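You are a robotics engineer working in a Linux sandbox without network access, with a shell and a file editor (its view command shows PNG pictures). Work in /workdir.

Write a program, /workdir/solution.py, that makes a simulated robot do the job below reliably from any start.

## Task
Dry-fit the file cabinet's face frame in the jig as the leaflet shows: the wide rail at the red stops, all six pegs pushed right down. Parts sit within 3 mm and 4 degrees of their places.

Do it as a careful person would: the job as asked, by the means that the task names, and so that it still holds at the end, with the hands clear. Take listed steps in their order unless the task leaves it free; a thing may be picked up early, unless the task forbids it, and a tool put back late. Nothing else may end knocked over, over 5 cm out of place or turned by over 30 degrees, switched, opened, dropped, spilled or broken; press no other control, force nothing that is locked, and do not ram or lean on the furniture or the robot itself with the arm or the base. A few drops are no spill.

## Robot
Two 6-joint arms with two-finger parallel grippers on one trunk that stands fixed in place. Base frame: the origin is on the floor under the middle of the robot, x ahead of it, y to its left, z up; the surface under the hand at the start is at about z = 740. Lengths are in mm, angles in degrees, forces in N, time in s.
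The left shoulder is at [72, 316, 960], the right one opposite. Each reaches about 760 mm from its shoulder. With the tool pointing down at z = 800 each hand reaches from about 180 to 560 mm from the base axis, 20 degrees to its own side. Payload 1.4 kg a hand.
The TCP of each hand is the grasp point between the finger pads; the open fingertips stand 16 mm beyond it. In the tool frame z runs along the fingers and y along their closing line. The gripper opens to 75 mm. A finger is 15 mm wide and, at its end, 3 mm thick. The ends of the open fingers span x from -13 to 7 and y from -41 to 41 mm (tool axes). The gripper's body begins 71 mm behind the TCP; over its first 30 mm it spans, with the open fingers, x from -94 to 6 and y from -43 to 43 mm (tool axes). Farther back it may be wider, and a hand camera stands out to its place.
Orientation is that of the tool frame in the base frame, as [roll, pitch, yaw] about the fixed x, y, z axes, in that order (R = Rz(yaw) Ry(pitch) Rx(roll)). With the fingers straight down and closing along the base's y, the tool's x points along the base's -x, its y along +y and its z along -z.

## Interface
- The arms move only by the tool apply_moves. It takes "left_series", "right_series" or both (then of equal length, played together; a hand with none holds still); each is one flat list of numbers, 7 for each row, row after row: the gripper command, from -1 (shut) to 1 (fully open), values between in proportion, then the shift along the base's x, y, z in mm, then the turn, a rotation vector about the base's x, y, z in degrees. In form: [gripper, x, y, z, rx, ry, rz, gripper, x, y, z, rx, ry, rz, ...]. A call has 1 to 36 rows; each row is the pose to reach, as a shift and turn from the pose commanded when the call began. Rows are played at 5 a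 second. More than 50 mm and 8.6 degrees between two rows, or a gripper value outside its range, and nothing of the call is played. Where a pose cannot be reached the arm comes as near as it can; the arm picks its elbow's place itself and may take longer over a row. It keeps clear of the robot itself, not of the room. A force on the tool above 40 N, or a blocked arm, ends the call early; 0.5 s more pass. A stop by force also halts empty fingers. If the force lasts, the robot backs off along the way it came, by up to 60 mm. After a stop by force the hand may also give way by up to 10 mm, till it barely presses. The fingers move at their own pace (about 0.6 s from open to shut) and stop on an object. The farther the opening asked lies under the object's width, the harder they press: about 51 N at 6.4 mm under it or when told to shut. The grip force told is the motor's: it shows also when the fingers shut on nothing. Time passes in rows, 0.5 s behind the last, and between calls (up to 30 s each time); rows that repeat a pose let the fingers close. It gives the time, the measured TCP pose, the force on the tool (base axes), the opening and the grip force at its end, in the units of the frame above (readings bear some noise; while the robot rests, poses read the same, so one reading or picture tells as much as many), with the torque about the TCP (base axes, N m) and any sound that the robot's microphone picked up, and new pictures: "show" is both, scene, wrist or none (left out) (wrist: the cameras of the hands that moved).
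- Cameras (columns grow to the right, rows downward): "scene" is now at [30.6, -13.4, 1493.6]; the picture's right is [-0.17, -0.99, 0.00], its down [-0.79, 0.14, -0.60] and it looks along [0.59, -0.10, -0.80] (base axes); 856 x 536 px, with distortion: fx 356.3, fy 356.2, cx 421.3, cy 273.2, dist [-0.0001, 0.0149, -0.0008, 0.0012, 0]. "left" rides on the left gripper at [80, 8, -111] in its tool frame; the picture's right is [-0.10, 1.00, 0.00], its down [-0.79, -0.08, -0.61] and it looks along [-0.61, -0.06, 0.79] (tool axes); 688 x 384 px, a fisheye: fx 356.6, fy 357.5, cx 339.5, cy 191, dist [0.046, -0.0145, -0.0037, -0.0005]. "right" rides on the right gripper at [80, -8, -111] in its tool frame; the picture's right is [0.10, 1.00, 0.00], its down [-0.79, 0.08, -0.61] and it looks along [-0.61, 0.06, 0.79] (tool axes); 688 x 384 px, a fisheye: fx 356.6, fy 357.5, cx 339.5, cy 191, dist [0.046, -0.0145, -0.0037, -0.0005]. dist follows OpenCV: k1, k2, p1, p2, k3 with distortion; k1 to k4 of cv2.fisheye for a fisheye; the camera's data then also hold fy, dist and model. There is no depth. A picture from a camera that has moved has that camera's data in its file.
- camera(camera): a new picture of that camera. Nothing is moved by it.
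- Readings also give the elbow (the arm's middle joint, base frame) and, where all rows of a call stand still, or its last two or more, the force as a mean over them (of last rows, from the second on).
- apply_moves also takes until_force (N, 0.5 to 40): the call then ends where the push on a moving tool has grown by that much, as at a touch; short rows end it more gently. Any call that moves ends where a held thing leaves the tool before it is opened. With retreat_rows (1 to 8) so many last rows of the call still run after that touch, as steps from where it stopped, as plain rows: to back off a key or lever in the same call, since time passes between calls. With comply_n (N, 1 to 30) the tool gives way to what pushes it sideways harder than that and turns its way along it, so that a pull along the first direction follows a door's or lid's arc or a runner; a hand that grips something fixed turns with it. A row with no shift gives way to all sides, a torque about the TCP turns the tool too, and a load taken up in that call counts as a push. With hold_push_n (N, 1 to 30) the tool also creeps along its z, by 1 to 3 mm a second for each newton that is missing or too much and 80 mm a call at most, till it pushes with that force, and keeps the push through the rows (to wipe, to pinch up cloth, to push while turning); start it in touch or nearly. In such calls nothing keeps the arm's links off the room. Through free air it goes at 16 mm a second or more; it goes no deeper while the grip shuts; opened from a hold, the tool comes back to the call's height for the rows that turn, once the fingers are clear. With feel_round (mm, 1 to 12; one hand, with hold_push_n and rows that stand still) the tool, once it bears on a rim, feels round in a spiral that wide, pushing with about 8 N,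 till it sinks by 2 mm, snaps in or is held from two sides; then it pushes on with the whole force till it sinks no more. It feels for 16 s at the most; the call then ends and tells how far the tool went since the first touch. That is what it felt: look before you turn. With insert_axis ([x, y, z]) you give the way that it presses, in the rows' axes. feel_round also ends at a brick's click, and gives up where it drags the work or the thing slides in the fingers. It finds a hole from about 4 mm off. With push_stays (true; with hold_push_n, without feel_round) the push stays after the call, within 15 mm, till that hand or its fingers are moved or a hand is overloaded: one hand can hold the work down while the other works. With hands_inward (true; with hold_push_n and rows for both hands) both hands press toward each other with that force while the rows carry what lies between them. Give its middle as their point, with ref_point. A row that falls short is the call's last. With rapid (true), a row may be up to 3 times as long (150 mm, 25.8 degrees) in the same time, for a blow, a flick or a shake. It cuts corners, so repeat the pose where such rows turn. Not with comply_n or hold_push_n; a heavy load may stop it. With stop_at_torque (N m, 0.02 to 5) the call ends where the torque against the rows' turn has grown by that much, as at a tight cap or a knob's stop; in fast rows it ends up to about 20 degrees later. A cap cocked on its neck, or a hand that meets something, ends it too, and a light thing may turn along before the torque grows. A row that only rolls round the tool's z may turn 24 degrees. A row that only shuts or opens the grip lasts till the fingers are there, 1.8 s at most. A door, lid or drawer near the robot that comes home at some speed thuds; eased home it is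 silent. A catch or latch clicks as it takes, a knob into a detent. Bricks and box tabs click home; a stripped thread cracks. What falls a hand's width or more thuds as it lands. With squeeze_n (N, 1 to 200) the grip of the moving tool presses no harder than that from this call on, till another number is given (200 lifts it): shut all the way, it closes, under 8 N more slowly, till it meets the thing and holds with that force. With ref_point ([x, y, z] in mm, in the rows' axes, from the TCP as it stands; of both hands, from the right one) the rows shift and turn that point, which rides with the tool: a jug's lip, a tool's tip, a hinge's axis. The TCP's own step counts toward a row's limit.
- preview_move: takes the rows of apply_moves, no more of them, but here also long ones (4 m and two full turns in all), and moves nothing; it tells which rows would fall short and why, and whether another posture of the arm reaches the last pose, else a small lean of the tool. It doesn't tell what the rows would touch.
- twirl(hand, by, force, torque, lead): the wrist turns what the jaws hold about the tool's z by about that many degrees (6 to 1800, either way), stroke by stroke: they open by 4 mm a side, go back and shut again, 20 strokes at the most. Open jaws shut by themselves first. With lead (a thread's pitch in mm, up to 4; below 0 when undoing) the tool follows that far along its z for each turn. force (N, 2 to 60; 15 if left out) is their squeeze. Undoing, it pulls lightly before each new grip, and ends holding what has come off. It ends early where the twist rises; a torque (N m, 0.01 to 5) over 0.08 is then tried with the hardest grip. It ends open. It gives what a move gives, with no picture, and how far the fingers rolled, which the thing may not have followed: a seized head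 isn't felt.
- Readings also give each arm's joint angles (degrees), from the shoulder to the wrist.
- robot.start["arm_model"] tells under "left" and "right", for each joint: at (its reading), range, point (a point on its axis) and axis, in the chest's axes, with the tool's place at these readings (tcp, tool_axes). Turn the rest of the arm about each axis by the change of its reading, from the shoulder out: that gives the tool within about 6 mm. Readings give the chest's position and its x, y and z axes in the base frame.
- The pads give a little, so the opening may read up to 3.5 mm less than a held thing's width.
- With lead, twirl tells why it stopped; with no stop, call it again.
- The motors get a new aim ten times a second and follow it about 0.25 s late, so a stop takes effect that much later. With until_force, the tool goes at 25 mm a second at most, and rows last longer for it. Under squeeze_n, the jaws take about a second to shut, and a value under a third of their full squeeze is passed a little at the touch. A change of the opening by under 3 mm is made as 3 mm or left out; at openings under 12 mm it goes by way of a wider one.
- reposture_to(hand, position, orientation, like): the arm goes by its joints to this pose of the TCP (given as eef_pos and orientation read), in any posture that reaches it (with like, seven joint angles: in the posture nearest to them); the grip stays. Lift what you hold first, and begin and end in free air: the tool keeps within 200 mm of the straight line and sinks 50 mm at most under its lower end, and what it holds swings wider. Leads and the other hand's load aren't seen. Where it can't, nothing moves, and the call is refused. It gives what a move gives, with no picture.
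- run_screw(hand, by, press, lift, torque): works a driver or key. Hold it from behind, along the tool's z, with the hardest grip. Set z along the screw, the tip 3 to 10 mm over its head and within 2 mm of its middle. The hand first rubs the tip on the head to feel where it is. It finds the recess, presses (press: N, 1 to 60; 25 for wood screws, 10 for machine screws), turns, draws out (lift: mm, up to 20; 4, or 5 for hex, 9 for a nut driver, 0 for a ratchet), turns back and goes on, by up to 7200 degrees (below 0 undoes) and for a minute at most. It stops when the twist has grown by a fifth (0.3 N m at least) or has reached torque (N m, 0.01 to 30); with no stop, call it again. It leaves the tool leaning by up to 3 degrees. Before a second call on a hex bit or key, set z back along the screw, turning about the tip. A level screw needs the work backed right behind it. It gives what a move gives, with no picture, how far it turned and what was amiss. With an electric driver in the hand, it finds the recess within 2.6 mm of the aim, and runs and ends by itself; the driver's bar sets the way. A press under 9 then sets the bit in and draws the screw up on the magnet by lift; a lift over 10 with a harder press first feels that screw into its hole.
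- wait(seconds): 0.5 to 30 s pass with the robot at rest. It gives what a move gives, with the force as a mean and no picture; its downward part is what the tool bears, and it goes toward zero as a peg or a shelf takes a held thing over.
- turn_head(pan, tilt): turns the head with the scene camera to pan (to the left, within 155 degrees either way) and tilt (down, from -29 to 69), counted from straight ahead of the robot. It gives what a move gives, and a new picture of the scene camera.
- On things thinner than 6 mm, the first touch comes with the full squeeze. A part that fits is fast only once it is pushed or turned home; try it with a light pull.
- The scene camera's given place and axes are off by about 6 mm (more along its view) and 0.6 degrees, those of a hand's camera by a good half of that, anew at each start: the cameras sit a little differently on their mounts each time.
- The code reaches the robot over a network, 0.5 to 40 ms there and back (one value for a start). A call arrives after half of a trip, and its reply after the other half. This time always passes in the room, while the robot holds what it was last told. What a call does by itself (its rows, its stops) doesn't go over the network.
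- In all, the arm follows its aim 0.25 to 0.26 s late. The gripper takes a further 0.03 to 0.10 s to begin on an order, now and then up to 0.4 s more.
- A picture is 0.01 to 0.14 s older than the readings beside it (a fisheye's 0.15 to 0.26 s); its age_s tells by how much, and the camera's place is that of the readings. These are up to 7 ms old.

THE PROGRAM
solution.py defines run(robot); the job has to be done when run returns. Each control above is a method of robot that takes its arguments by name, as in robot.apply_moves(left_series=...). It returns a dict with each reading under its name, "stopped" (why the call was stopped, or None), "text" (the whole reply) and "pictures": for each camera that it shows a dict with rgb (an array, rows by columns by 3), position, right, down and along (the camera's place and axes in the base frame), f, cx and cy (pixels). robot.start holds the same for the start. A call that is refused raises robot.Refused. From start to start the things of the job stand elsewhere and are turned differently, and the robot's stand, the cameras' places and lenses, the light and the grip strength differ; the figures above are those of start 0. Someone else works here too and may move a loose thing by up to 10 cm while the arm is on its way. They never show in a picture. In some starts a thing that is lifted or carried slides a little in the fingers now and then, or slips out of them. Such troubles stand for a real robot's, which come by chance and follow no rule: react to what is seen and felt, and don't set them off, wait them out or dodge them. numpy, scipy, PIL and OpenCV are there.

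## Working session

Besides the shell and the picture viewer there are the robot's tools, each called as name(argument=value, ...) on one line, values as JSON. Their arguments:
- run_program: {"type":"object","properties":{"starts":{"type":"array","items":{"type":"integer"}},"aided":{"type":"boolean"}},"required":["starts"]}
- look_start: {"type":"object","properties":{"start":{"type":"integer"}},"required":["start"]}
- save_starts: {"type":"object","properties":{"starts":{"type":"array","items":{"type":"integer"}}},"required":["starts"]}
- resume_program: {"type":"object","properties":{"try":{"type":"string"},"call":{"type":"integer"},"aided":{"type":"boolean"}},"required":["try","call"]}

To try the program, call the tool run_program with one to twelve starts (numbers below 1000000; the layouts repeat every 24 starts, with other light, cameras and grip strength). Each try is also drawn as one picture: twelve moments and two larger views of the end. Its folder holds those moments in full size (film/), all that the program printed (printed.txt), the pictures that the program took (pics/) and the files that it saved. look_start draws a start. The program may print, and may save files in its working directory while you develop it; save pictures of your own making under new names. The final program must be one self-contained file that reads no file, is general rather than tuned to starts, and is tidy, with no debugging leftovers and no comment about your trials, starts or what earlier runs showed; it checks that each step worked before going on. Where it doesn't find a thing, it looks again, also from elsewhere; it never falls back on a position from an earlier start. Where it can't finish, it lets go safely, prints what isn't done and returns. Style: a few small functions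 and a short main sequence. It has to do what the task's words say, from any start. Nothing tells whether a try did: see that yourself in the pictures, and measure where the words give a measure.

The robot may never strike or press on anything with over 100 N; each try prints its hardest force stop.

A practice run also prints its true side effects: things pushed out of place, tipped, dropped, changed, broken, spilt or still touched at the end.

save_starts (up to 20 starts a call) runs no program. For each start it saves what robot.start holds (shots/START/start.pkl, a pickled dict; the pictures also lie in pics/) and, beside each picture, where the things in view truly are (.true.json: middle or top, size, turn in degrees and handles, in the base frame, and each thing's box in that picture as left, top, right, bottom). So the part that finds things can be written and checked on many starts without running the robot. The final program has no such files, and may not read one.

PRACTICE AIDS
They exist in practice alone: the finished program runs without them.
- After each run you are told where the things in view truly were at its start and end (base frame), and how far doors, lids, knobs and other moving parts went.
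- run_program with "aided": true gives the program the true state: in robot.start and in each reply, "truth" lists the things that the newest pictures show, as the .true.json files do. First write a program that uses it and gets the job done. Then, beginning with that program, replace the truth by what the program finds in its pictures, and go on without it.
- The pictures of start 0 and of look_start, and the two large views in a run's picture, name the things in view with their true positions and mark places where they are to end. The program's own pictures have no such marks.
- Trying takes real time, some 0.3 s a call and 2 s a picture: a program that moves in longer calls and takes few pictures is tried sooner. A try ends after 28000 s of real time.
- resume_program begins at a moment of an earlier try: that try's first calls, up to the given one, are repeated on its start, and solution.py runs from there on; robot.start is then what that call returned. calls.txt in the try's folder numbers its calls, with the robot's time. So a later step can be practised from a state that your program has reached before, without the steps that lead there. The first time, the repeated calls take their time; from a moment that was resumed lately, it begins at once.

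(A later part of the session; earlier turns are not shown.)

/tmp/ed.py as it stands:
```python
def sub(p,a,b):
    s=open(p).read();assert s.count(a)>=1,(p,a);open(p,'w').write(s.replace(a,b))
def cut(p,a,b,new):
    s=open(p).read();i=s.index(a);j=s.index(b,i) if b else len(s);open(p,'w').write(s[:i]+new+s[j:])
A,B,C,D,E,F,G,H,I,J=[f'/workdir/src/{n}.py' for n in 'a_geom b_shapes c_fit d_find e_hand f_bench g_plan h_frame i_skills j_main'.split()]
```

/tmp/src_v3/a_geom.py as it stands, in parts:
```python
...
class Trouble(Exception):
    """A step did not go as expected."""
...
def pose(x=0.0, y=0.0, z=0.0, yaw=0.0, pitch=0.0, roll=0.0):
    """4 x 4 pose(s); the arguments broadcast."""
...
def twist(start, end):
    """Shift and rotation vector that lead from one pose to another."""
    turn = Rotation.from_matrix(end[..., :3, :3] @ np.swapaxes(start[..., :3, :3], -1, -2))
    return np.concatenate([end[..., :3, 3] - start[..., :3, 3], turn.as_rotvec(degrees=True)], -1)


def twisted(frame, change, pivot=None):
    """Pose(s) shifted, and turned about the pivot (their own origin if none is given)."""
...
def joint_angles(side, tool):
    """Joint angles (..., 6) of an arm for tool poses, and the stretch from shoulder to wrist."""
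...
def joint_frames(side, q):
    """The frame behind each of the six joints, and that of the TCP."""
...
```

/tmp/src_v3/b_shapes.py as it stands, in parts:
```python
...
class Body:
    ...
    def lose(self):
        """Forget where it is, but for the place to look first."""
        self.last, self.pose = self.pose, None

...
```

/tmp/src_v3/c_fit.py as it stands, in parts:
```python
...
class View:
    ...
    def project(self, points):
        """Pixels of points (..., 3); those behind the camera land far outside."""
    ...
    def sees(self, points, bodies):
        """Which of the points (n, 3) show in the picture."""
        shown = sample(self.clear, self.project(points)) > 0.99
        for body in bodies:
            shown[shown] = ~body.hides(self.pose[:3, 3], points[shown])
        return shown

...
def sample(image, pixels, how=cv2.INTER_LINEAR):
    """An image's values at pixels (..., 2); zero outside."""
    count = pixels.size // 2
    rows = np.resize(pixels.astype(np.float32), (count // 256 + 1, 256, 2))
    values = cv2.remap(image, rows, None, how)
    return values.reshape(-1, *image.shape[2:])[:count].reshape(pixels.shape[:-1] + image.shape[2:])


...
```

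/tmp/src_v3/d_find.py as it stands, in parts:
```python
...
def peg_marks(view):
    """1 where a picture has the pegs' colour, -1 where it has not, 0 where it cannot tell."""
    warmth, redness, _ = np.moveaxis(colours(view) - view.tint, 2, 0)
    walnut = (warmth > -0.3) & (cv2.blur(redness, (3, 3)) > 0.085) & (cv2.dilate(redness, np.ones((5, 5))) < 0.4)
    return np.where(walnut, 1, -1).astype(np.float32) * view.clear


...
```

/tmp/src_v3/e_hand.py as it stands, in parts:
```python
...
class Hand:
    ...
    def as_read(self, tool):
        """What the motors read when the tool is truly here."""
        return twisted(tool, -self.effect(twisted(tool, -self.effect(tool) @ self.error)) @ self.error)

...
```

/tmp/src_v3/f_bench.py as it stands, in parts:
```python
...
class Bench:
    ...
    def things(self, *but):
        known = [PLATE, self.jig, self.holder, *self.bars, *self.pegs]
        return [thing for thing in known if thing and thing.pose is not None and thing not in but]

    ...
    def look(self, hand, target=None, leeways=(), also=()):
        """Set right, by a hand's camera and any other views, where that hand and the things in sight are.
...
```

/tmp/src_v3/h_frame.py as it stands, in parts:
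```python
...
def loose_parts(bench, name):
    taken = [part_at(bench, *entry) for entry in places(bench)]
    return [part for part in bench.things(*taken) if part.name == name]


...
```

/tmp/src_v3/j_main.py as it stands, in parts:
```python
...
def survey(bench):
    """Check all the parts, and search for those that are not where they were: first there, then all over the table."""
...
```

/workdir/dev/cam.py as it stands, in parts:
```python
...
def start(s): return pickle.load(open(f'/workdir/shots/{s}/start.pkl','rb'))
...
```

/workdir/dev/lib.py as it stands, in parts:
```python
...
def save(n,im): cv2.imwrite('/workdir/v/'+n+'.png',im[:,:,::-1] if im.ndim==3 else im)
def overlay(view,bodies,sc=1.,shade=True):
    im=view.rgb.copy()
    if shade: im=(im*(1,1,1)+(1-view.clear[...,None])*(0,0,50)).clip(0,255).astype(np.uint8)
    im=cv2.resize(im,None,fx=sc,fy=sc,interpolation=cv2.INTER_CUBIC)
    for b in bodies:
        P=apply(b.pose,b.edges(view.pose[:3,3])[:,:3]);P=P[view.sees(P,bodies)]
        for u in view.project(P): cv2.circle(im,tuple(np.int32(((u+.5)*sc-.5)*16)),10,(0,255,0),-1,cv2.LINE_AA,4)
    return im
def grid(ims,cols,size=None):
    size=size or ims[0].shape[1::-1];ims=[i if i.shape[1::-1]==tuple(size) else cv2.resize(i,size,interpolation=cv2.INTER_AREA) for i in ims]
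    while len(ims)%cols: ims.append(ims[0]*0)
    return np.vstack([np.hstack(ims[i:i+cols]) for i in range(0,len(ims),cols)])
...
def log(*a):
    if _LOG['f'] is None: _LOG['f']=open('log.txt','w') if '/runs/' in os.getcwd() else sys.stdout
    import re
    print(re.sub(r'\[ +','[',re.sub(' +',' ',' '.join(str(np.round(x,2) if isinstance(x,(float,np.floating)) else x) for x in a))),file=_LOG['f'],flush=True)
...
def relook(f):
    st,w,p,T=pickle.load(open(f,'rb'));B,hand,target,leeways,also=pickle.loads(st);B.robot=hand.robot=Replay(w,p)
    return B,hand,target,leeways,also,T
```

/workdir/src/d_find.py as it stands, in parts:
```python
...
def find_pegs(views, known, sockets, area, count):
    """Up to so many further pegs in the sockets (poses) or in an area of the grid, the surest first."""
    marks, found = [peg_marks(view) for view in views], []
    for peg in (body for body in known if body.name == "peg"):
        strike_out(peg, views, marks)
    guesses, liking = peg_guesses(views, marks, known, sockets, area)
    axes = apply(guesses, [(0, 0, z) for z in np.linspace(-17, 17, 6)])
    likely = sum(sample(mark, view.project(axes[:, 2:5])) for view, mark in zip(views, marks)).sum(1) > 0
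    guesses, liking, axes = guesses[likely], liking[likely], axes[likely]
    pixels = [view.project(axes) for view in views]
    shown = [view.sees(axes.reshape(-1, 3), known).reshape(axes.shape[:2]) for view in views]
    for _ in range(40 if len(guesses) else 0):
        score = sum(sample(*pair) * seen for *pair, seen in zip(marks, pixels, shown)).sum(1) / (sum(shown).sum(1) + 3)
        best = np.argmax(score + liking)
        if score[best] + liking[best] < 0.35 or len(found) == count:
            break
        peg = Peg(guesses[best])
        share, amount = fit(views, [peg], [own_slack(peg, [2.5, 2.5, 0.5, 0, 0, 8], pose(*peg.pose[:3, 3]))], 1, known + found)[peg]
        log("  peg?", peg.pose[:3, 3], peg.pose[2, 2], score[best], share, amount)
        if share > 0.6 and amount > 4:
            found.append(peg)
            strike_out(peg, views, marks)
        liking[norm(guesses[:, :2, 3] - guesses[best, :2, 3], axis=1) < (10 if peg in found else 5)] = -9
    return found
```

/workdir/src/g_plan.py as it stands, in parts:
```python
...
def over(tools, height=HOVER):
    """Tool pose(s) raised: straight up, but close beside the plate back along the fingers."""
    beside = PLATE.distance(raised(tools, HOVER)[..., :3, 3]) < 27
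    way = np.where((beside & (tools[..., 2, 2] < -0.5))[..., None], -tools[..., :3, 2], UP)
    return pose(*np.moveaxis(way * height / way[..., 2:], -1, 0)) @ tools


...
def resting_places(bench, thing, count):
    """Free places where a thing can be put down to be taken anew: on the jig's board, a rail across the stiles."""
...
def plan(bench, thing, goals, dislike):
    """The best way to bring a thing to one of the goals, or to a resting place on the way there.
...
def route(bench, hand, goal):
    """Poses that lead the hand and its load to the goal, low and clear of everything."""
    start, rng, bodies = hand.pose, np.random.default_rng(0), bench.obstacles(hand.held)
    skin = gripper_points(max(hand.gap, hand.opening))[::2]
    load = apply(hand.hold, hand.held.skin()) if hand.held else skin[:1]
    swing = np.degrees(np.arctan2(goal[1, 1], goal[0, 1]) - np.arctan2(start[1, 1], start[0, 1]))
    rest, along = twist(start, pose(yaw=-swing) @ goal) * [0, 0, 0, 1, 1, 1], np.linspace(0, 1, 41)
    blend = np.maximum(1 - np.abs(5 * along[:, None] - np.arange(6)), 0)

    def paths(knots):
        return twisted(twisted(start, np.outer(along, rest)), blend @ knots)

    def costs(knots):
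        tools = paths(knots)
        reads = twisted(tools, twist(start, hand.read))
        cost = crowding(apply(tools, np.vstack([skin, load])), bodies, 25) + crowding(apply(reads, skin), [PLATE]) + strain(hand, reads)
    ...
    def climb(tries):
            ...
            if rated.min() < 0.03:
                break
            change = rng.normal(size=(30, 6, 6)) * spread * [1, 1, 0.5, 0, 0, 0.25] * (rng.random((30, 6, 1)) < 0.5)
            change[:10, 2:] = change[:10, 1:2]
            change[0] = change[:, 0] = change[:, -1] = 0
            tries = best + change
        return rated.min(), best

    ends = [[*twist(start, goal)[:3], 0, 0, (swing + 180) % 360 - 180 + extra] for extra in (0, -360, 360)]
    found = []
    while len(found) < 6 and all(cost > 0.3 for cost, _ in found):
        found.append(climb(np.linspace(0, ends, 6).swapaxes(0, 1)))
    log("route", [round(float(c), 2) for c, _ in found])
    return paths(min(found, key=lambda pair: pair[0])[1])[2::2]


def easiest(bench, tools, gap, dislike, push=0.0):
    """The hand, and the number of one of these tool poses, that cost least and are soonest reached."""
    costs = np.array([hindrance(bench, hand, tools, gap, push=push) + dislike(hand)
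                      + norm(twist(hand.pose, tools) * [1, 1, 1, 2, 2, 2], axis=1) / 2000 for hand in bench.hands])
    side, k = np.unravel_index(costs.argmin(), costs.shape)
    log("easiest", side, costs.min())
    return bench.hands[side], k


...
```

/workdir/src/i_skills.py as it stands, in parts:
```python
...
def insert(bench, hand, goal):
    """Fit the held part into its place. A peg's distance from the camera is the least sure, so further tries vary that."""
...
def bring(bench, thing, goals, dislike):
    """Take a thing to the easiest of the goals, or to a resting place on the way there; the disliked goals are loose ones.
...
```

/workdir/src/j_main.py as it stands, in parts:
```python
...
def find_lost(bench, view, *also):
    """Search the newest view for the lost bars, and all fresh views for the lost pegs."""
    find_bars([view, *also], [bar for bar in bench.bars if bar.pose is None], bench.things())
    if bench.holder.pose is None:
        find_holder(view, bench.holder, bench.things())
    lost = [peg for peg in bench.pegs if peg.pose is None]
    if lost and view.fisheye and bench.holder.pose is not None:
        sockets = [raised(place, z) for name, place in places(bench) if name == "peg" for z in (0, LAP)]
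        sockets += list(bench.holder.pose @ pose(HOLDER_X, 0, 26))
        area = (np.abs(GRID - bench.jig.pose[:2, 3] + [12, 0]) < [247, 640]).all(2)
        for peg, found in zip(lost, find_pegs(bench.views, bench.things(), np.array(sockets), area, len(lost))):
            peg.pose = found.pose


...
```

View /workdir/v/a.png

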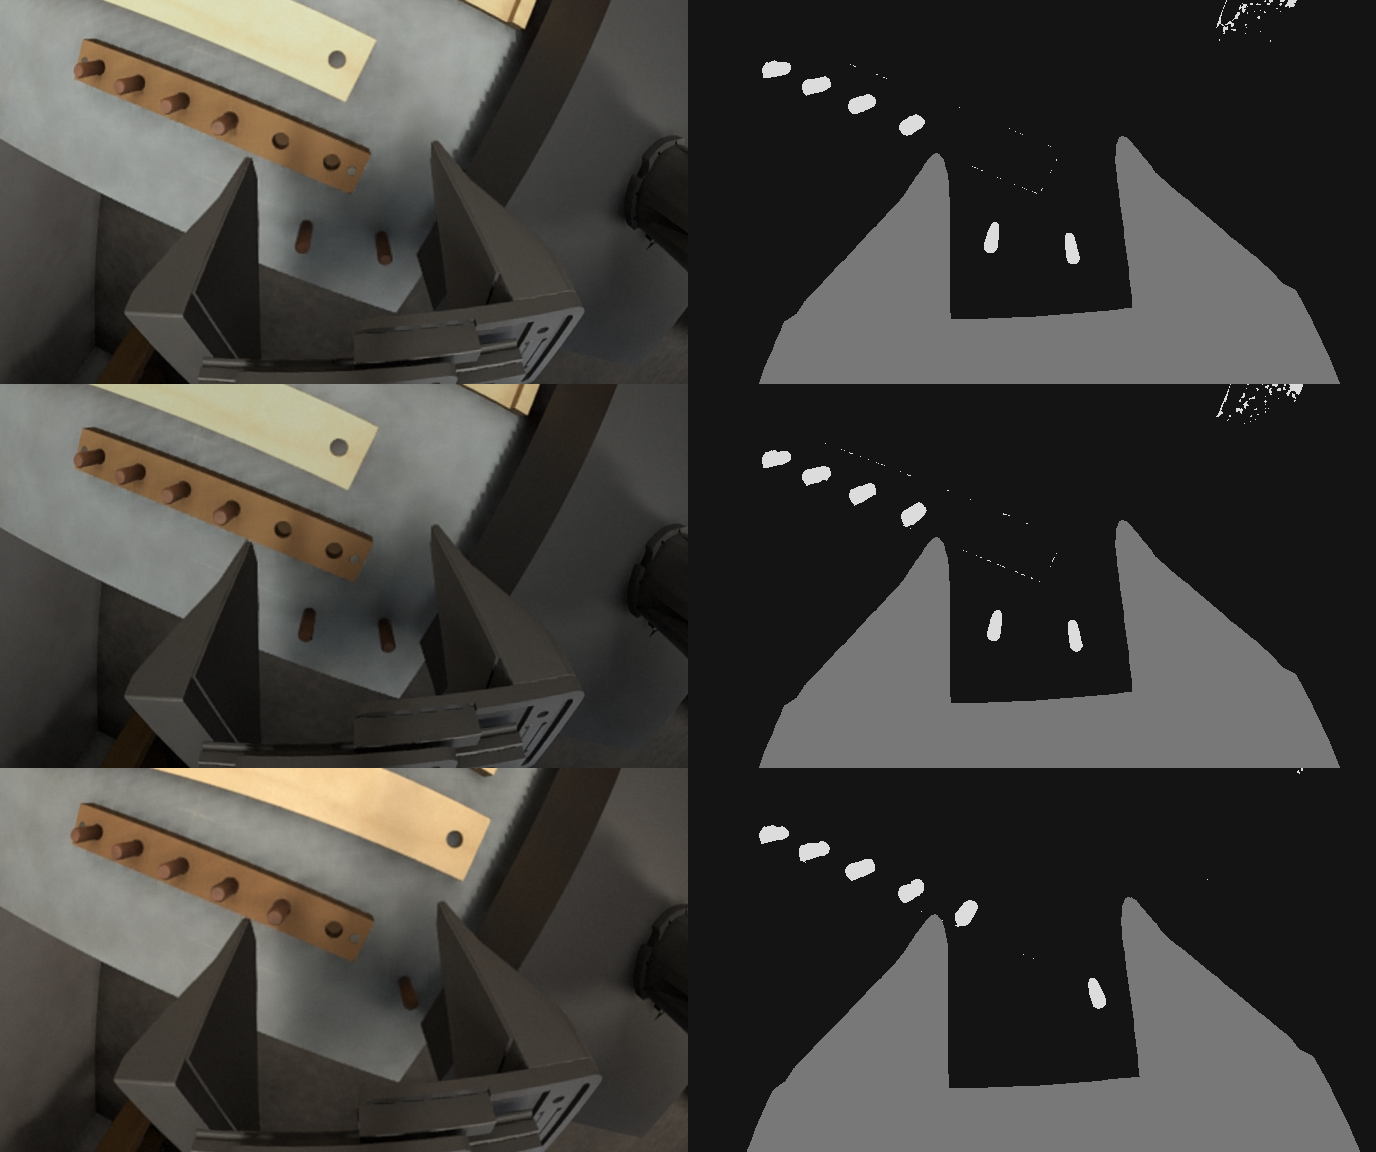

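```bash
cd /workdir; cat > /tmp/t11.py <<'E'
import sys; sys.path.insert(0,'/workdir/dev')
import lib; from lib import *
lib.show=lambda *a:None;lib.log=lambda *a:None
ims=[]
d=sys.argv[1];p=np.array(eval(sys.argv[2]),float)
for k in sys.argv[3:]:
    B,hand,target,lee,also,T=relook(f'{d}/look{int(k):03d}.pkl')
    v=B.look(hand)
    m=peg_marks(v);ax=p+np.outer(np.linspace(-17,17,6),UP);u=v.project(ax)
    print(k,hand.name,u[[0,-1]].ravel(),sample(m,u),v.sees(ax,B.things()))
    im=overlay(v,B.things())
    for q in u: cv2.circle(im,tuple(np.int32(q)),1,(255,0,0),-1)
    ims+=[im]
save('a',grid(ims,2))
E
python /tmp/t11.py runs/026_start53 "(174.2,443.1,760)" 2 3 4 5 6 8; ls runs/026_start53/pics | head -30
```

```text
2 right [774.88 148.97 786.08 160.57] [0. 0. 0. 0. 0. 0.] [False False False False False False]
3 left [ 551.71 -173.25  573.56 -179.69] [0. 0. 0. 0. 0. 0.] [False False False False False False]
4 left [551.98 -62.08 580.2  -59.52] [0. 0. 0. 0. 0. 0.] [False False False False False False]
5 left [381.62 236.61 385.05 257.76] [1. 1. 1. 1. 1. 1.] [ True  True  True  True  True  True]
6 left [438.98 199.88 448.92 217.97] [-0. -0. -0. -0. -0. -0.] [False False False False False False]
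8 left [317.84 342.78 313.54 363.29] [ 0.  0.  0.  0.  0. -0.] [False False False False False False]
000_left.json
000_left.png
000_right.json
000_right.png
000_scene.json
000_scene.png
006_scene.json
006_scene.png
007_scene.json
007_scene.png
011_right.json
011_right.png
018_left.json
018_left.png
022_left.json
022_left.png
026_left.json
026_left.png
030_left.json
030_left.png
034_left.json
034_left.png
038_left.json
038_left.png
042_left.json
042_left.png
046_left.json
046_left.png
053_scene.json
053_scene.png
```

View /workdir/v/a.png

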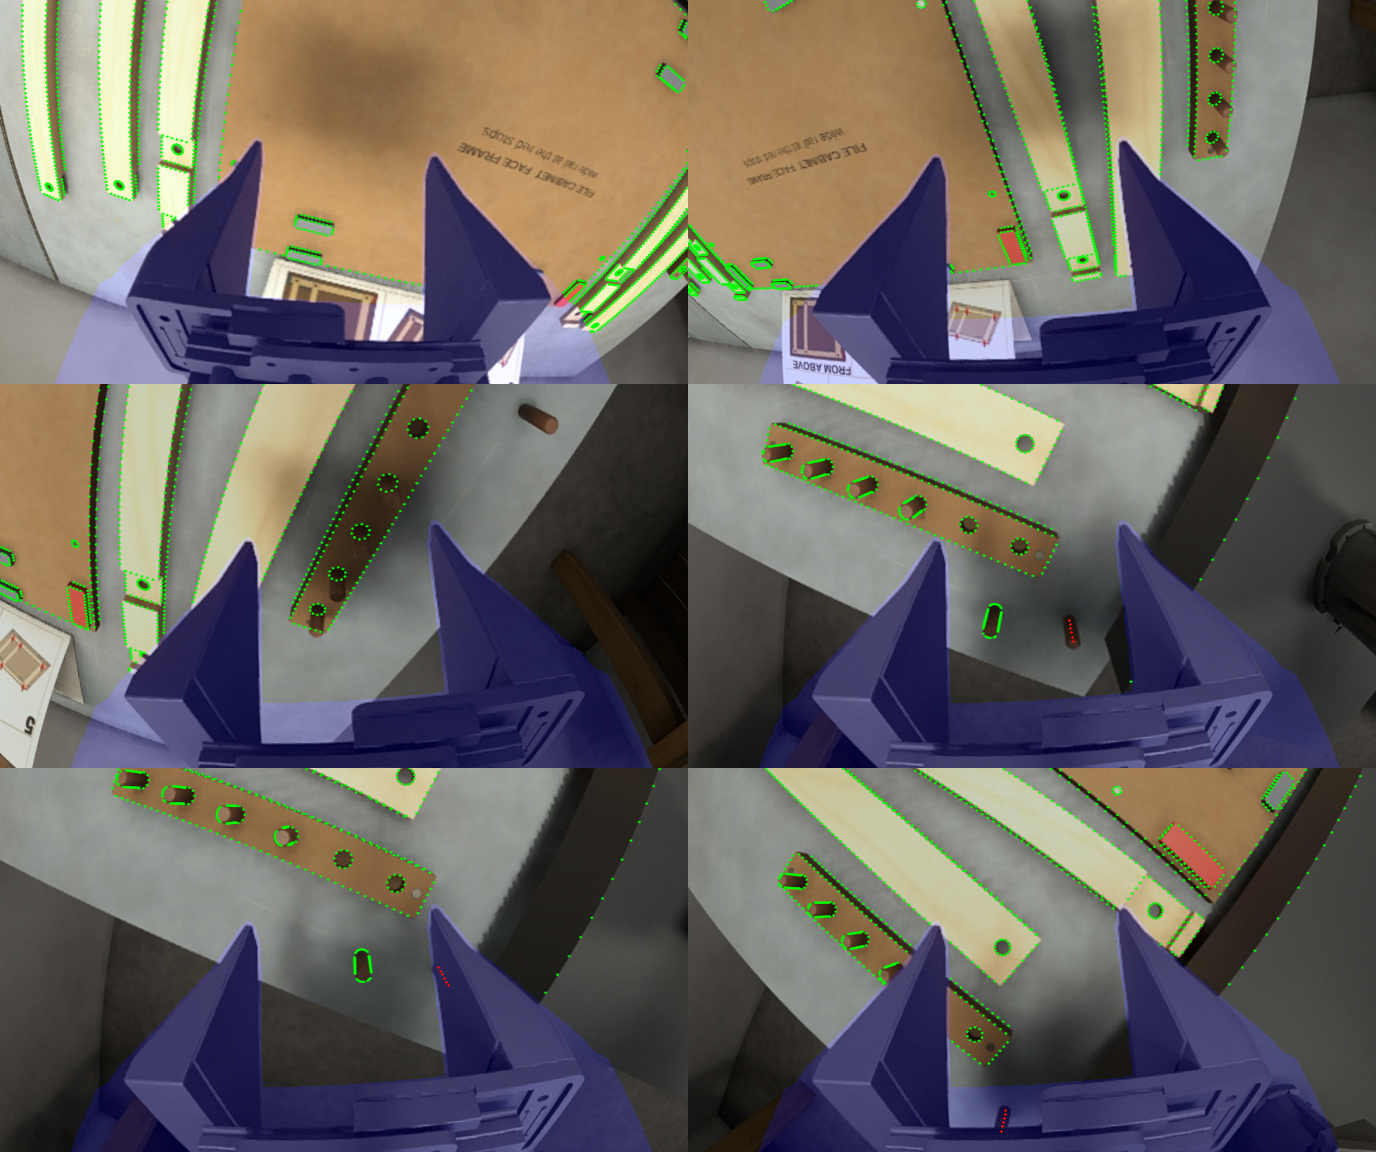

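```bash
cd /workdir; python - <<'E'
exec(open('/tmp/ed.py').read())
sub(D,"likely = sum(sample(mark, view.project(axes[:, 2:5])) for view, mark in zip(views, marks)).sum(1) > 0",
"likely = np.any([sample(mark, view.project(axes[:, 2:5])).sum(1) > 1 for view, mark in zip(views, marks)], 0)")
sub(J,"""        area = (np.abs(GRID - bench.jig.pose[:2, 3] + [12, 0]) < [247, 640]).all(2)
""","""        area = (np.abs(GRID - bench.jig.pose[:2, 3] + [12, 0]) < [247, 640]).all(2) & (np.abs(GRID) > PLATE.high[0, :2] - 8).any(2)
""")
E
ls runs/026_start119/look*; cat > /tmp/t12.py <<'E'
import sys; sys.path.insert(0,'/workdir/dev')
import lib; from lib import *
lib.show=lambda *a:None
B,hand,target,lee,also,T=relook('runs/026_start119/look012.pkl');B.look(hand)
peg=[p for p in B.pegs if p.pose is None][0];peg.pose=pose(169.95,439.61,760.02)
h,take,goal=plan(B,peg,resting_places(B,peg,20),np.ones(20)*.01);h.gap=28
g=over(take)
print(joint_angles(1,h.read),joint_angles(1,h.as_read(g)),joint_angles(1,g),joint_angles(1,twisted(g,twist(h.pose,h.read))))
t=time.time();P=route(B,h,g);print(time.time()-t)
for p in P: print(p[:3,3],*joint_angles(1,p))
E
python /tmp/t12.py
```

```text
runs/026_start119/look002.pkl
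runs/026_start119/look003.pkl
runs/026_start119/look004.pkl
runs/026_start119/look005.pkl
runs/026_start119/look006.pkl
runs/026_start119/look007.pkl
runs/026_start119/look008.pkl
runs/026_start119/look009.pkl
runs/026_start119/look010.pkl
runs/026_start119/look011.pkl
runs/026_start119/look012.pkl
runs/026_start119/look014.pkl
runs/026_start119/look015.pkl
 anchors 0.9 136.43 
look left [2.2 20.85 0.76 -0.97 2.84 -0.99] jig 0.88/120 stile 0.97/16
plan peg [169.95 439.61 760.02] 0.06 0 place 1 20 0.03 0.03 to [256.04 24.73 772.5 ] tool [-0.17 -0.3 -0.94] [-0.34 0.01 -0.94]
(array([ 45.57,  19.96, 109.01,  49.21,  63.34,  91.86]), np.float64(348.04649571517785)) (array([-53.81,  21.97, 124.96,  51.34,  92.58,   7.17]), np.float64(291.8058073499906)) (array([-55.  ,  24.59, 121.34,  54.  ,  88.29,   4.7 ]), np.float64(305.11967468357363)) (array([-54.12,  19.27, 128.29,  49.88,  86.04,   5.91]), np.float64(279.3506490793873))
route [10558.4, 1622.51, 761.41, 5386.91, 3745.54, 1354.73]
3.175297260284424
[240.07 106.21 875.21] [ 22.16  14.78 123.53  52.65  63.07  67.57] 297.113783052934
[256.93 218.56 851.76] [ -1.99  18.8  125.29  55.77  69.21  45.19] 290.5930125059578
[273.8  330.92 828.31] [-23.71  29.97 115.23  59.65  76.73  27.03] 326.8531901313902
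[290.66 443.27 804.86] [-39.04  45.45  93.94  67.11  82.32  15.65] 395.02948130941843
[276.34 367.74 846.85] [-43.66  15.12 130.41  48.49  66.64  58.4 ] 271.25786916995617
[262.02 292.21 888.85] [-23.48 -41.63 161.23  42.8   69.77 133.12] 145.04339679701908
[247.7  216.68 930.84] [  56.39  -27.79  145.1    56.76  115.46 -103.05] 212.97896989946435
[233.38 141.15 972.84] [ 62.84  11.17 102.83  84.02 108.53 -43.82] 368.07823056605974
[260.11 162.25 925.52] [ 57.82   8.63 116.41  68.   111.71 -57.48] 322.7448709319839
[286.84 183.34 878.2 ] [ 51.65   8.32 128.27  50.28 113.77 -72.89] 279.39398862808605
[313.57 204.43 830.89] [ 44.22  11.24 138.17  30.42 114.22 -89.99] 240.94871882718508
[340.3  225.53 783.57] [  35.59   18.68  145.15    8.78  112.64 -108.25] 212.7661744760857
[323.38 299.16 819.38] [ 23.86  14.03 137.71  30.3  113.2  -84.52] 242.79590654582813
[306.46 372.79 855.2 ] [  6.04  13.95 126.74  47.7  111.29 -67.62] 285.1779678756269
[289.54 446.42 891.01] [-14.1   18.98 110.48  63.48 108.38 -53.67] 343.1145892174952
[272.62 520.05 926.83] [-33.15  29.6   86.49  80.66 104.28 -39.14] 415.769718670226
[249.   503.48 900.09] [-37.12  29.14  93.53  76.37  99.98 -26.52] 396.2062498900642
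[225.38 486.91 873.35] [-42.06  27.9  101.94  70.34  95.73 -15.09] 370.8793283888887
[201.75 470.34 846.62] [-47.98  26.23 111.35  62.82  91.77  -4.69] 340.1921956023786
[178.13 453.77 819.88] [-55.    24.59 121.34  54.    88.29   4.7 ] 305.1196746835737
```

```bash
cd /workdir; cat runs/019*/log.txt runs/02[0156]*/log.txt | grep ^route | python -c "
import sys,numpy as np
m=sorted(min(eval(l[6:])) for l in sys.stdin);print(len(m),np.percentile(m,[50,90,99]),m[-25:])"
python - <<'E'
exec(open('/tmp/ed.py').read())
sub(G,'''    swing = np.degrees(np.arctan2(goal[1, 1], goal[0, 1]) - np.arctan2(start[1, 1], start[0, 1]))
    rest, along = twist(start, pose(yaw=-swing) @ goal) * [0, 0, 0, 1, 1, 1], np.linspace(0, 1, 41)
''','''    by_joints = joint_frames(hand.side, np.linspace(*joint_angles(hand.side, np.array([start, goal]))[0], 6))[-1]
    by_joints[[0, -1]] = start, goal
    swings = np.degrees(np.unwrap(np.arctan2(by_joints[:, 1, 1], by_joints[:, 0, 1])))
    curved = np.c_[by_joints[:, :3, 3] - start[:3, 3], np.zeros((6, 2)), swings - swings[0]]
    rest, along = twist(start, pose(yaw=-curved[-1, 5]) @ goal) * [0, 0, 0, 1, 1, 1], np.linspace(0, 1, 41)
''')
cut(G,'''    ends = [[*twist(start, goal)''','''def easiest''','''    found = []
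    while len(found) < 6 and all(cost > 0.3 for cost, _ in found):
        found.append(climb(np.array([curved, np.linspace(0, curved[-1], 6)])))
    log("route", [round(float(c), 2) for c, _ in found])
    cost, knots = min(found, key=lambda pair: pair[0])
    if cost > 50:
        raise Trouble(f"there is no clear way for the {hand.name} hand")
    return paths(knots)[2::2]


''')
E
python /tmp/t12.py
```

```text
1502 [0.02   0.05   0.1699] [0.12, 0.12, 0.13, 0.13, 0.14, 0.14, 0.14, 0.15, 0.16, 0.17, 0.17, 0.18, 0.18, 0.18, 0.19, 0.19, 0.2, 0.23, 0.23, 0.24, 0.24, 0.41, 0.53, 266.97, 761.41]
 anchors 0.9 136.43 
look left [2.2 20.85 0.76 -0.97 2.84 -0.99] jig 0.88/120 stile 0.97/16
plan peg [169.95 439.61 760.02] 0.06 0 place 1 20 0.03 0.03 to [256.04 24.73 772.5 ] tool [-0.17 -0.3 -0.94] [-0.34 0.01 -0.94]
(array([ 45.57,  19.96, 109.01,  49.21,  63.34,  91.86]), np.float64(348.04649571517785)) (array([-53.81,  21.97, 124.96,  51.34,  92.58,   7.17]), np.float64(291.8058073499906)) (array([-55.  ,  24.59, 121.34,  54.  ,  88.29,   4.7 ]), np.float64(305.11967468357363)) (array([-54.12,  19.27, 128.29,  49.88,  86.04,   5.91]), np.float64(279.3506490793873))
route [0.03]
0.04468035697937012
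[222.08  43.24 894.46] [ 35.17  15.73 116.89  53.82  61.75  77.29] 321.03101240537546
[220.95  92.63 890.25] [ 27.36  12.64 121.99  56.39  63.61  67.04] 302.76306856518937
[219.83 142.01 886.05] [ 18.29  10.77 125.54  59.23  66.44  55.83] 289.64800652058005
[218.71 191.4  881.85] [  8.19  10.27 127.48  61.85  70.3   44.08] 282.41087974503523
[225.93 219.   876.79] [  1.71  11.79 126.88  62.32  72.56  38.59] 284.6429491818783
[233.14 246.6  871.74] [ -4.55  13.83 125.56  62.68  74.82  33.44] 289.5897262633686
[240.36 274.21 866.69] [-10.44  16.29 123.53  63.    76.98  28.71] 297.1280588799881
[247.58 301.81 861.63] [-15.89  19.13 120.8   63.36  78.99  24.44] 307.0727565212197
[243.85 328.67 857.59] [-21.46  20.29 120.06  63.28  81.09  19.96] 309.7489160441336
[240.13 355.54 853.55] [-26.84  21.86 118.66  63.24  83.11  15.68] 314.75900155047793
[236.4  382.41 849.51] [-31.94  23.81 116.62  63.3   84.98  11.65] 321.98815470062414
[232.68 409.27 845.47] [-36.72  26.09 113.96  63.49  86.69   7.92] 331.28433713103755
[219.55 431.4  842.54] [-41.59  26.73 113.48  63.03  88.42   4.  ] 332.92869075526824
[206.43 453.53 839.62] [-46.35  27.72 112.41  62.68  90.05   0.17] 336.59267861550956
[193.3  475.66 836.7 ] [-50.93  29.06 110.76  62.48  91.55  -3.53] 342.20210642048966
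[180.18 497.79 833.77] [-55.3   30.72 108.53  62.44  92.9   -7.05] 349.6553695761448
[179.67 486.78 830.3 ] [-55.26  29.23 111.68  60.43  91.69  -4.17] 339.07382871944174
[179.15 475.78 826.83] [-55.2   27.71 114.87  58.35  90.52  -1.26] 328.11708027793406
[178.64 464.78 823.35] [-55.12  26.17 118.09  56.2   89.39   1.7 ] 316.7952932801997
[178.13 453.77 819.88] [-55.    24.59 121.34  54.    88.29   4.7 ] 305.11967468357363
```

```bash
cd /workdir; cat > solution.py <<'E'
import sys; sys.path.insert(0,'/workdir/dev')
import lib
from lib import *
st=int(os.getcwd().split('start')[-1])
which,turns={9:('stile',2),10:('wide rail',2),11:('narrow rail',2),14:('stile',1),15:('narrow rail',1),18:('wide rail',1)}[st]
orig=lib.fit_bar;state={'n':0}
def spoil(bench,name,place):
    if name==which and state['n']<turns:
        bar=min(loose_parts(bench,name),key=lambda b:(-b.quarter,norm(b.pose[:2,3]-bench.jig.pose[:2,3])))
        margin=np.array([7,11]);roll=max(45,np.degrees(np.arctan2(bar.width,bar.high[:,2].max())))+margin;edge=bar.width/2
        goals=(resting_places(bench,bar,40)[:,None]@pose(0,-edge,7,roll=roll)@pose(y=edge)).reshape(-1,4,4)
        bar.tries=3
        if bring(bench,bar,goals,np.tile(20/margin**2,len(goals)//2)):
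            state['n']+=1;bar.lose();survey(bench);log('SPOILED',name,bar.quarter)
        bar.tries=0
    else: orig(bench,name,place)
lib.fit_bar=spoil
def nopeg(b,h): raise SystemExit
_op=lib.open_places
lib.open_places=lambda b:[e for e in _op(b) if e[0]!='peg']
E
```

```text
(no output)
```

run_program(starts=[9,10,11,14,15,18], aided=true)

```text
start 9: the program ran to its end; ended at 457 s after 269 calls; force stops 0; side effects: none; picture: runs/027_start9/film.png
truly, at the start (base frame, mm): maple stile middle [490.0, 252.0, 750.0], turned 1.0 degrees; maple stile middle [433.0, -418.0, 750.0], turned 0.0 degrees; wide maple rail middle [430.0, 325.0, 749.0], turned -90.0 degrees; narrow maple rail middle [396.0, -480.0, 749.0], turned -92.0 degrees; narrow maple rail middle [488.0, -604.0, 749.0], turned -100.0 degrees; walnut peg middle [347.0, 466.0, 760.0], turned -175.0 degrees; walnut peg middle [234.0, 391.0, 760.0], turned 176.0 degrees; walnut peg middle [379.0, 405.0, 766.0], turned -90.0 degrees; walnut peg middle [445.0, 375.0, 760.0], turned 58.0 degrees; walnut peg middle [463.0, 405.0, 766.0], turned -90.0 degrees; walnut peg middle [505.0, 405.0, 766.0], turned -90.0 degrees
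truly, at the end (base frame, mm): maple stile middle [251.0, -80.0, 762.0], turned -90.0 degrees; maple stile middle [613.0, -80.0, 762.0], turned -90.0 degrees; wide maple rail middle [432.0, 128.0, 761.0], turned -90.0 degrees; narrow maple rail middle [433.0, -180.0, 761.0], turned -90.0 degrees; narrow maple rail middle [433.0, -294.0, 761.0], turned -90.0 degrees; walnut peg middle [347.0, 466.0, 760.0], turned -175.0 degrees; walnut peg middle [234.0, 391.0, 760.0], turned 176.0 degrees; walnut peg middle [379.0, 405.0, 766.0], turned -90.0 degrees; walnut peg middle [445.0, 375.0, 760.0], turned 58.0 degrees; walnut peg middle [463.0, 405.0, 766.0], turned -90.0 degrees; walnut peg middle [505.0, 405.0, 766.0], turned -90.0 degrees
The face frame is fitted and pegged.

start 10: the program ran to its end; ended at 519 s after 319 calls; force stops 0; side effects: none; picture: runs/027_start10/film.png
truly, at the start (base frame, mm): maple stile middle [591.0, 246.0, 750.0], turned 0.0 degrees; maple stile middle [530.0, -399.0, 750.0], turned -2.0 degrees; wide maple rail middle [488.0, 311.0, 749.0], turned -89.0 degrees; narrow maple rail middle [523.0, -489.0, 749.0], turned -83.0 degrees; narrow maple rail middle [576.0, -606.0, 749.0], turned -87.0 degrees; walnut peg middle [410.0, 471.0, 760.0], turned -138.0 degrees; walnut peg middle [387.0, 405.0, 766.0], turned -90.0 degrees; walnut peg middle [429.0, 405.0, 766.0], turned -90.0 degrees; walnut peg middle [477.0, 377.0, 760.0], turned -116.0 degrees; walnut peg middle [513.0, 405.0, 766.0], turned -90.0 degrees; walnut peg middle [555.0, 405.0, 766.0], turned -90.0 degrees
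truly, at the end (base frame, mm): maple stile middle [301.0, -80.0, 762.0], turned -90.0 degrees; maple stile middle [663.0, -80.0, 762.0], turned -90.0 degrees; wide maple rail middle [482.0, 129.0, 761.0], turned -90.0 degrees; narrow maple rail middle [482.0, -181.0, 761.0], turned -90.0 degrees; narrow maple rail middle [481.0, -293.0, 761.0], turned -90.0 degrees; walnut peg middle [410.0, 471.0, 760.0], turned -138.0 degrees; walnut peg middle [387.0, 405.0, 766.0], turned -90.0 degrees; walnut peg middle [429.0, 405.0, 766.0], turned -90.0 degrees; walnut peg middle [477.0, 377.0, 760.0], turned -116.0 degrees; walnut peg middle [513.0, 405.0, 766.0], turned -90.0 degrees; walnut peg middle [555.0, 405.0, 766.0], turned -90.0 degrees
The face frame is fitted and pegged.

start 11: the program ran to its end; ended at 608 s after 366 calls; force stops 0; side effects: none; picture: runs/027_start11/film.png
truly, at the start (base frame, mm): maple stile middle [587.0, 342.0, 750.0], turned -3.0 degrees; maple stile middle [486.0, -304.0, 750.0], turned 4.0 degrees; wide maple rail middle [544.0, 415.0, 749.0], turned -90.0 degrees; narrow maple rail middle [490.0, -379.0, 749.0], turned -89.0 degrees; narrow maple rail middle [474.0, -476.0, 749.0], turned 79.0 degrees; walnut peg middle [280.0, 495.0, 760.0], turned -86.0 degrees; walnut peg middle [373.0, 533.0, 760.0], turned 158.0 degrees; walnut peg middle [429.0, 505.0, 766.0], turned -90.0 degrees; walnut peg middle [491.0, 473.0, 760.0], turned -40.0 degrees; walnut peg middle [513.0, 505.0, 766.0], turned -90.0 degrees; walnut peg middle [555.0, 505.0, 766.0], turned -90.0 degrees
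truly, at the end (base frame, mm): maple stile middle [301.0, 20.0, 762.0], turned -90.0 degrees; maple stile middle [663.0, 20.0, 762.0], turned -90.0 degrees; wide maple rail middle [482.0, 228.0, 761.0], turned -90.0 degrees; narrow maple rail middle [482.0, -81.0, 761.0], turned -90.0 degrees; narrow maple rail middle [482.0, -193.0, 761.0], turned 90.0 degrees; walnut peg middle [280.0, 495.0, 760.0], turned -86.0 degrees; walnut peg middle [373.0, 533.0, 760.0], turned 158.0 degrees; walnut peg middle [429.0, 505.0, 766.0], turned -90.0 degrees; walnut peg middle [491.0, 473.0, 760.0], turned -40.0 degrees; walnut peg middle [513.0, 505.0, 766.0], turned -90.0 degrees; walnut peg middle [555.0, 505.0, 766.0], turned -90.0 degrees
Starting over with a new look: the right arm stopped: stopped in row 8 (right hand): the held thing left the tool; the commanded pose is now the measured one
The face frame is fitted and pegged.

start 14: the program ran to its end; ended at 430 s after 262 calls; force stops 0; side effects: none; picture: runs/027_start14/film.png
truly, at the start (base frame, mm): maple stile middle [513.0, 248.0, 750.0], turned 3.0 degrees; maple stile middle [509.0, -418.0, 750.0], turned 1.0 degrees; wide maple rail middle [492.0, 334.0, 749.0], turned -92.0 degrees; narrow maple rail middle [516.0, -484.0, 749.0], turned -91.0 degrees; narrow maple rail middle [546.0, -577.0, 749.0], turned -79.0 degrees; walnut peg middle [303.0, 493.0, 760.0], turned -28.0 degrees; walnut peg middle [513.0, 476.0, 760.0], turned 56.0 degrees; walnut peg middle [429.0, 405.0, 766.0], turned -90.0 degrees; walnut peg middle [471.0, 405.0, 766.0], turned -90.0 degrees; walnut peg middle [513.0, 405.0, 766.0], turned -90.0 degrees; walnut peg middle [555.0, 405.0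, 766.0], turned -90.0 degrees
truly, at the end (base frame, mm): maple stile middle [301.0, -80.0, 762.0], turned -90.0 degrees; maple stile middle [663.0, -80.0, 762.0], turned -90.0 degrees; wide maple rail middle [481.0, 128.0, 761.0], turned -90.0 degrees; narrow maple rail middle [483.0, -180.0, 761.0], turned -90.0 degrees; narrow maple rail middle [483.0, -293.0, 761.0], turned -90.0 degrees; walnut peg middle [303.0, 493.0, 760.0], turned -28.0 degrees; walnut peg middle [513.0, 476.0, 760.0], turned 56.0 degrees; walnut peg middle [429.0, 405.0, 766.0], turned -90.0 degrees; walnut peg middle [471.0, 405.0, 766.0], turned -90.0 degrees; walnut peg middle [513.0, 405.0, 766.0], turned -90.0 degrees; walnut peg middle [555.0, 405.0, 766.0], turned -90.0 degrees
Starting over with a new look: the right arm stopped: stopped in row 16 (right hand): the held thing left the tool; the commanded pose is now the measured one
The face frame is fitted and pegged.

start 15: the program ran to its end; ended at 507 s after 307 calls; force stops 0; side effects: none; picture: runs/027_start15/film.png
truly, at the start (base frame, mm): maple stile middle [486.0, 384.0, 750.0], turned 0.0 degrees; maple stile middle [477.0, -251.0, 750.0], turned 1.0 degrees; wide maple rail middle [422.0, 462.0, 749.0], turned -92.0 degrees; narrow maple rail middle [415.0, -341.0, 749.0], turned -97.0 degrees; narrow maple rail middle [581.0, -432.0, 749.0], turned -93.0 degrees; walnut peg middle [236.0, 562.0, 760.0], turned -76.0 degrees; walnut peg middle [204.0, 627.0, 760.0], turned -29.0 degrees; walnut peg middle [379.0, 555.0, 766.0], turned -90.0 degrees; walnut peg middle [407.0, 528.0, 760.0], turned 105.0 degrees; walnut peg middle [458.0, 530.0, 760.0], turned 62.0 degrees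; walnut peg middle [505.0, 555.0, 766.0], turned -90.0 degrees; thin back panel middle [455.0, -730.0, 791.0], turned 0.0 degrees
truly, at the end (base frame, mm): maple stile middle [251.0, 70.0, 762.0], turned -90.0 degrees; maple stile middle [613.0, 70.0, 762.0], turned -90.0 degrees; wide maple rail middle [432.0, 278.0, 761.0], turned -90.0 degrees; narrow maple rail middle [432.0, -31.0, 761.0], turned -90.0 degrees; narrow maple rail middle [431.0, -144.0, 761.0], turned -90.0 degrees; walnut peg middle [236.0, 562.0, 760.0], turned -76.0 degrees; walnut peg middle [204.0, 627.0, 760.0], turned -29.0 degrees; walnut peg middle [379.0, 555.0, 766.0], turned -90.0 degrees; walnut peg middle [407.0, 528.0, 760.0], turned 105.0 degrees; walnut peg middle [458.0, 530.0, 760.0], turned 62.0 degrees; walnut peg middle [505.0, 555.0, 766.0], turned -90.0 degrees; plywood partition middle [375.0, -790.0, 794.0], turned -90.0 degrees; thin back panel middle [455.0, -730.0, 791.0], turned 0.0 degrees; right grooved side middle [375.0, -850.0, 794.0], turned -90.0 degrees
Starting over with a new look: the narrow rail is not where it was
The face frame is fitted and pegged.

start 18: the program ran to its end; ended at 1018 s after 553 calls; force stops 0; side effects: none; picture: runs/027_start18/film.png
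truly, at the start (base frame, mm): maple stile middle [482.0, 397.0, 750.0], turned 0.0 degrees; maple stile middle [529.0, -243.0, 750.0], turned 3.0 degrees; wide maple rail middle [439.0, 459.0, 749.0], turned -90.0 degrees; narrow maple rail middle [540.0, -360.0, 749.0], turned -92.0 degrees; narrow maple rail middle [420.0, -439.0, 749.0], turned -88.0 degrees; walnut peg middle [275.0, 620.0, 760.0], turned 41.0 degrees; walnut peg middle [337.0, 555.0, 766.0], turned -90.0 degrees; walnut peg middle [379.0, 555.0, 766.0], turned -90.0 degrees; walnut peg middle [421.0, 555.0, 766.0], turned -90.0 degrees; walnut peg middle [456.0, 526.0, 760.0], turned 153.0 degrees; walnut peg middle [505.0, 555.0, 766.0], turned -90.0 degrees; thin back panel middle [455.0, -730.0, 791.0], turned 0.0 degrees
truly, at the end (base frame, mm): maple stile middle [251.0, 70.0, 762.0], turned -90.0 degrees; maple stile middle [613.0, 70.0, 762.0], turned -90.0 degrees; wide maple rail middle [432.0, 278.0, 761.0], turned -90.0 degrees; narrow maple rail middle [433.0, -31.0, 761.0], turned -90.0 degrees; narrow maple rail middle [431.0, -143.0, 761.0], turned -90.0 degrees; walnut peg middle [275.0, 620.0, 760.0], turned 41.0 degrees; walnut peg middle [337.0, 555.0, 766.0], turned -90.0 degrees; walnut peg middle [379.0, 555.0, 766.0], turned -90.0 degrees; walnut peg middle [421.0, 555.0, 766.0], turned -90.0 degrees; walnut peg middle [456.0, 526.0, 760.0], turned 153.0 degrees; walnut peg middle [505.0, 555.0, 766.0], turned -90.0 degrees; plywood partition middle [375.0, -790.0, 794.0], turned -90.0 degrees; thin back panel middle [455.0, -730.0, 791.0], turned 0.0 degrees; right grooved side middle [375.0, -850.0, 794.0], turned -90.0 degrees
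Starting over with a new look: the left arm stopped: stopped in row 8 (left hand): the held thing left the tool; the commanded pose is now the measured one
Starting over with a new look: the left arm stopped: stopped in row 7 (left hand): the held thing left the tool; the commanded pose is now the measured one
Starting over with a new look: no hand can move the stile from where it is
Starting over with a new look: the left arm stopped: stopped in row 12 (left hand): the held thing left the tool; the commanded pose is now the measured one
Starting over with a new look: the wide rail is not where it was
Starting over with a new look: the wide rail would not go in
The face frame is fitted and pegged.
```

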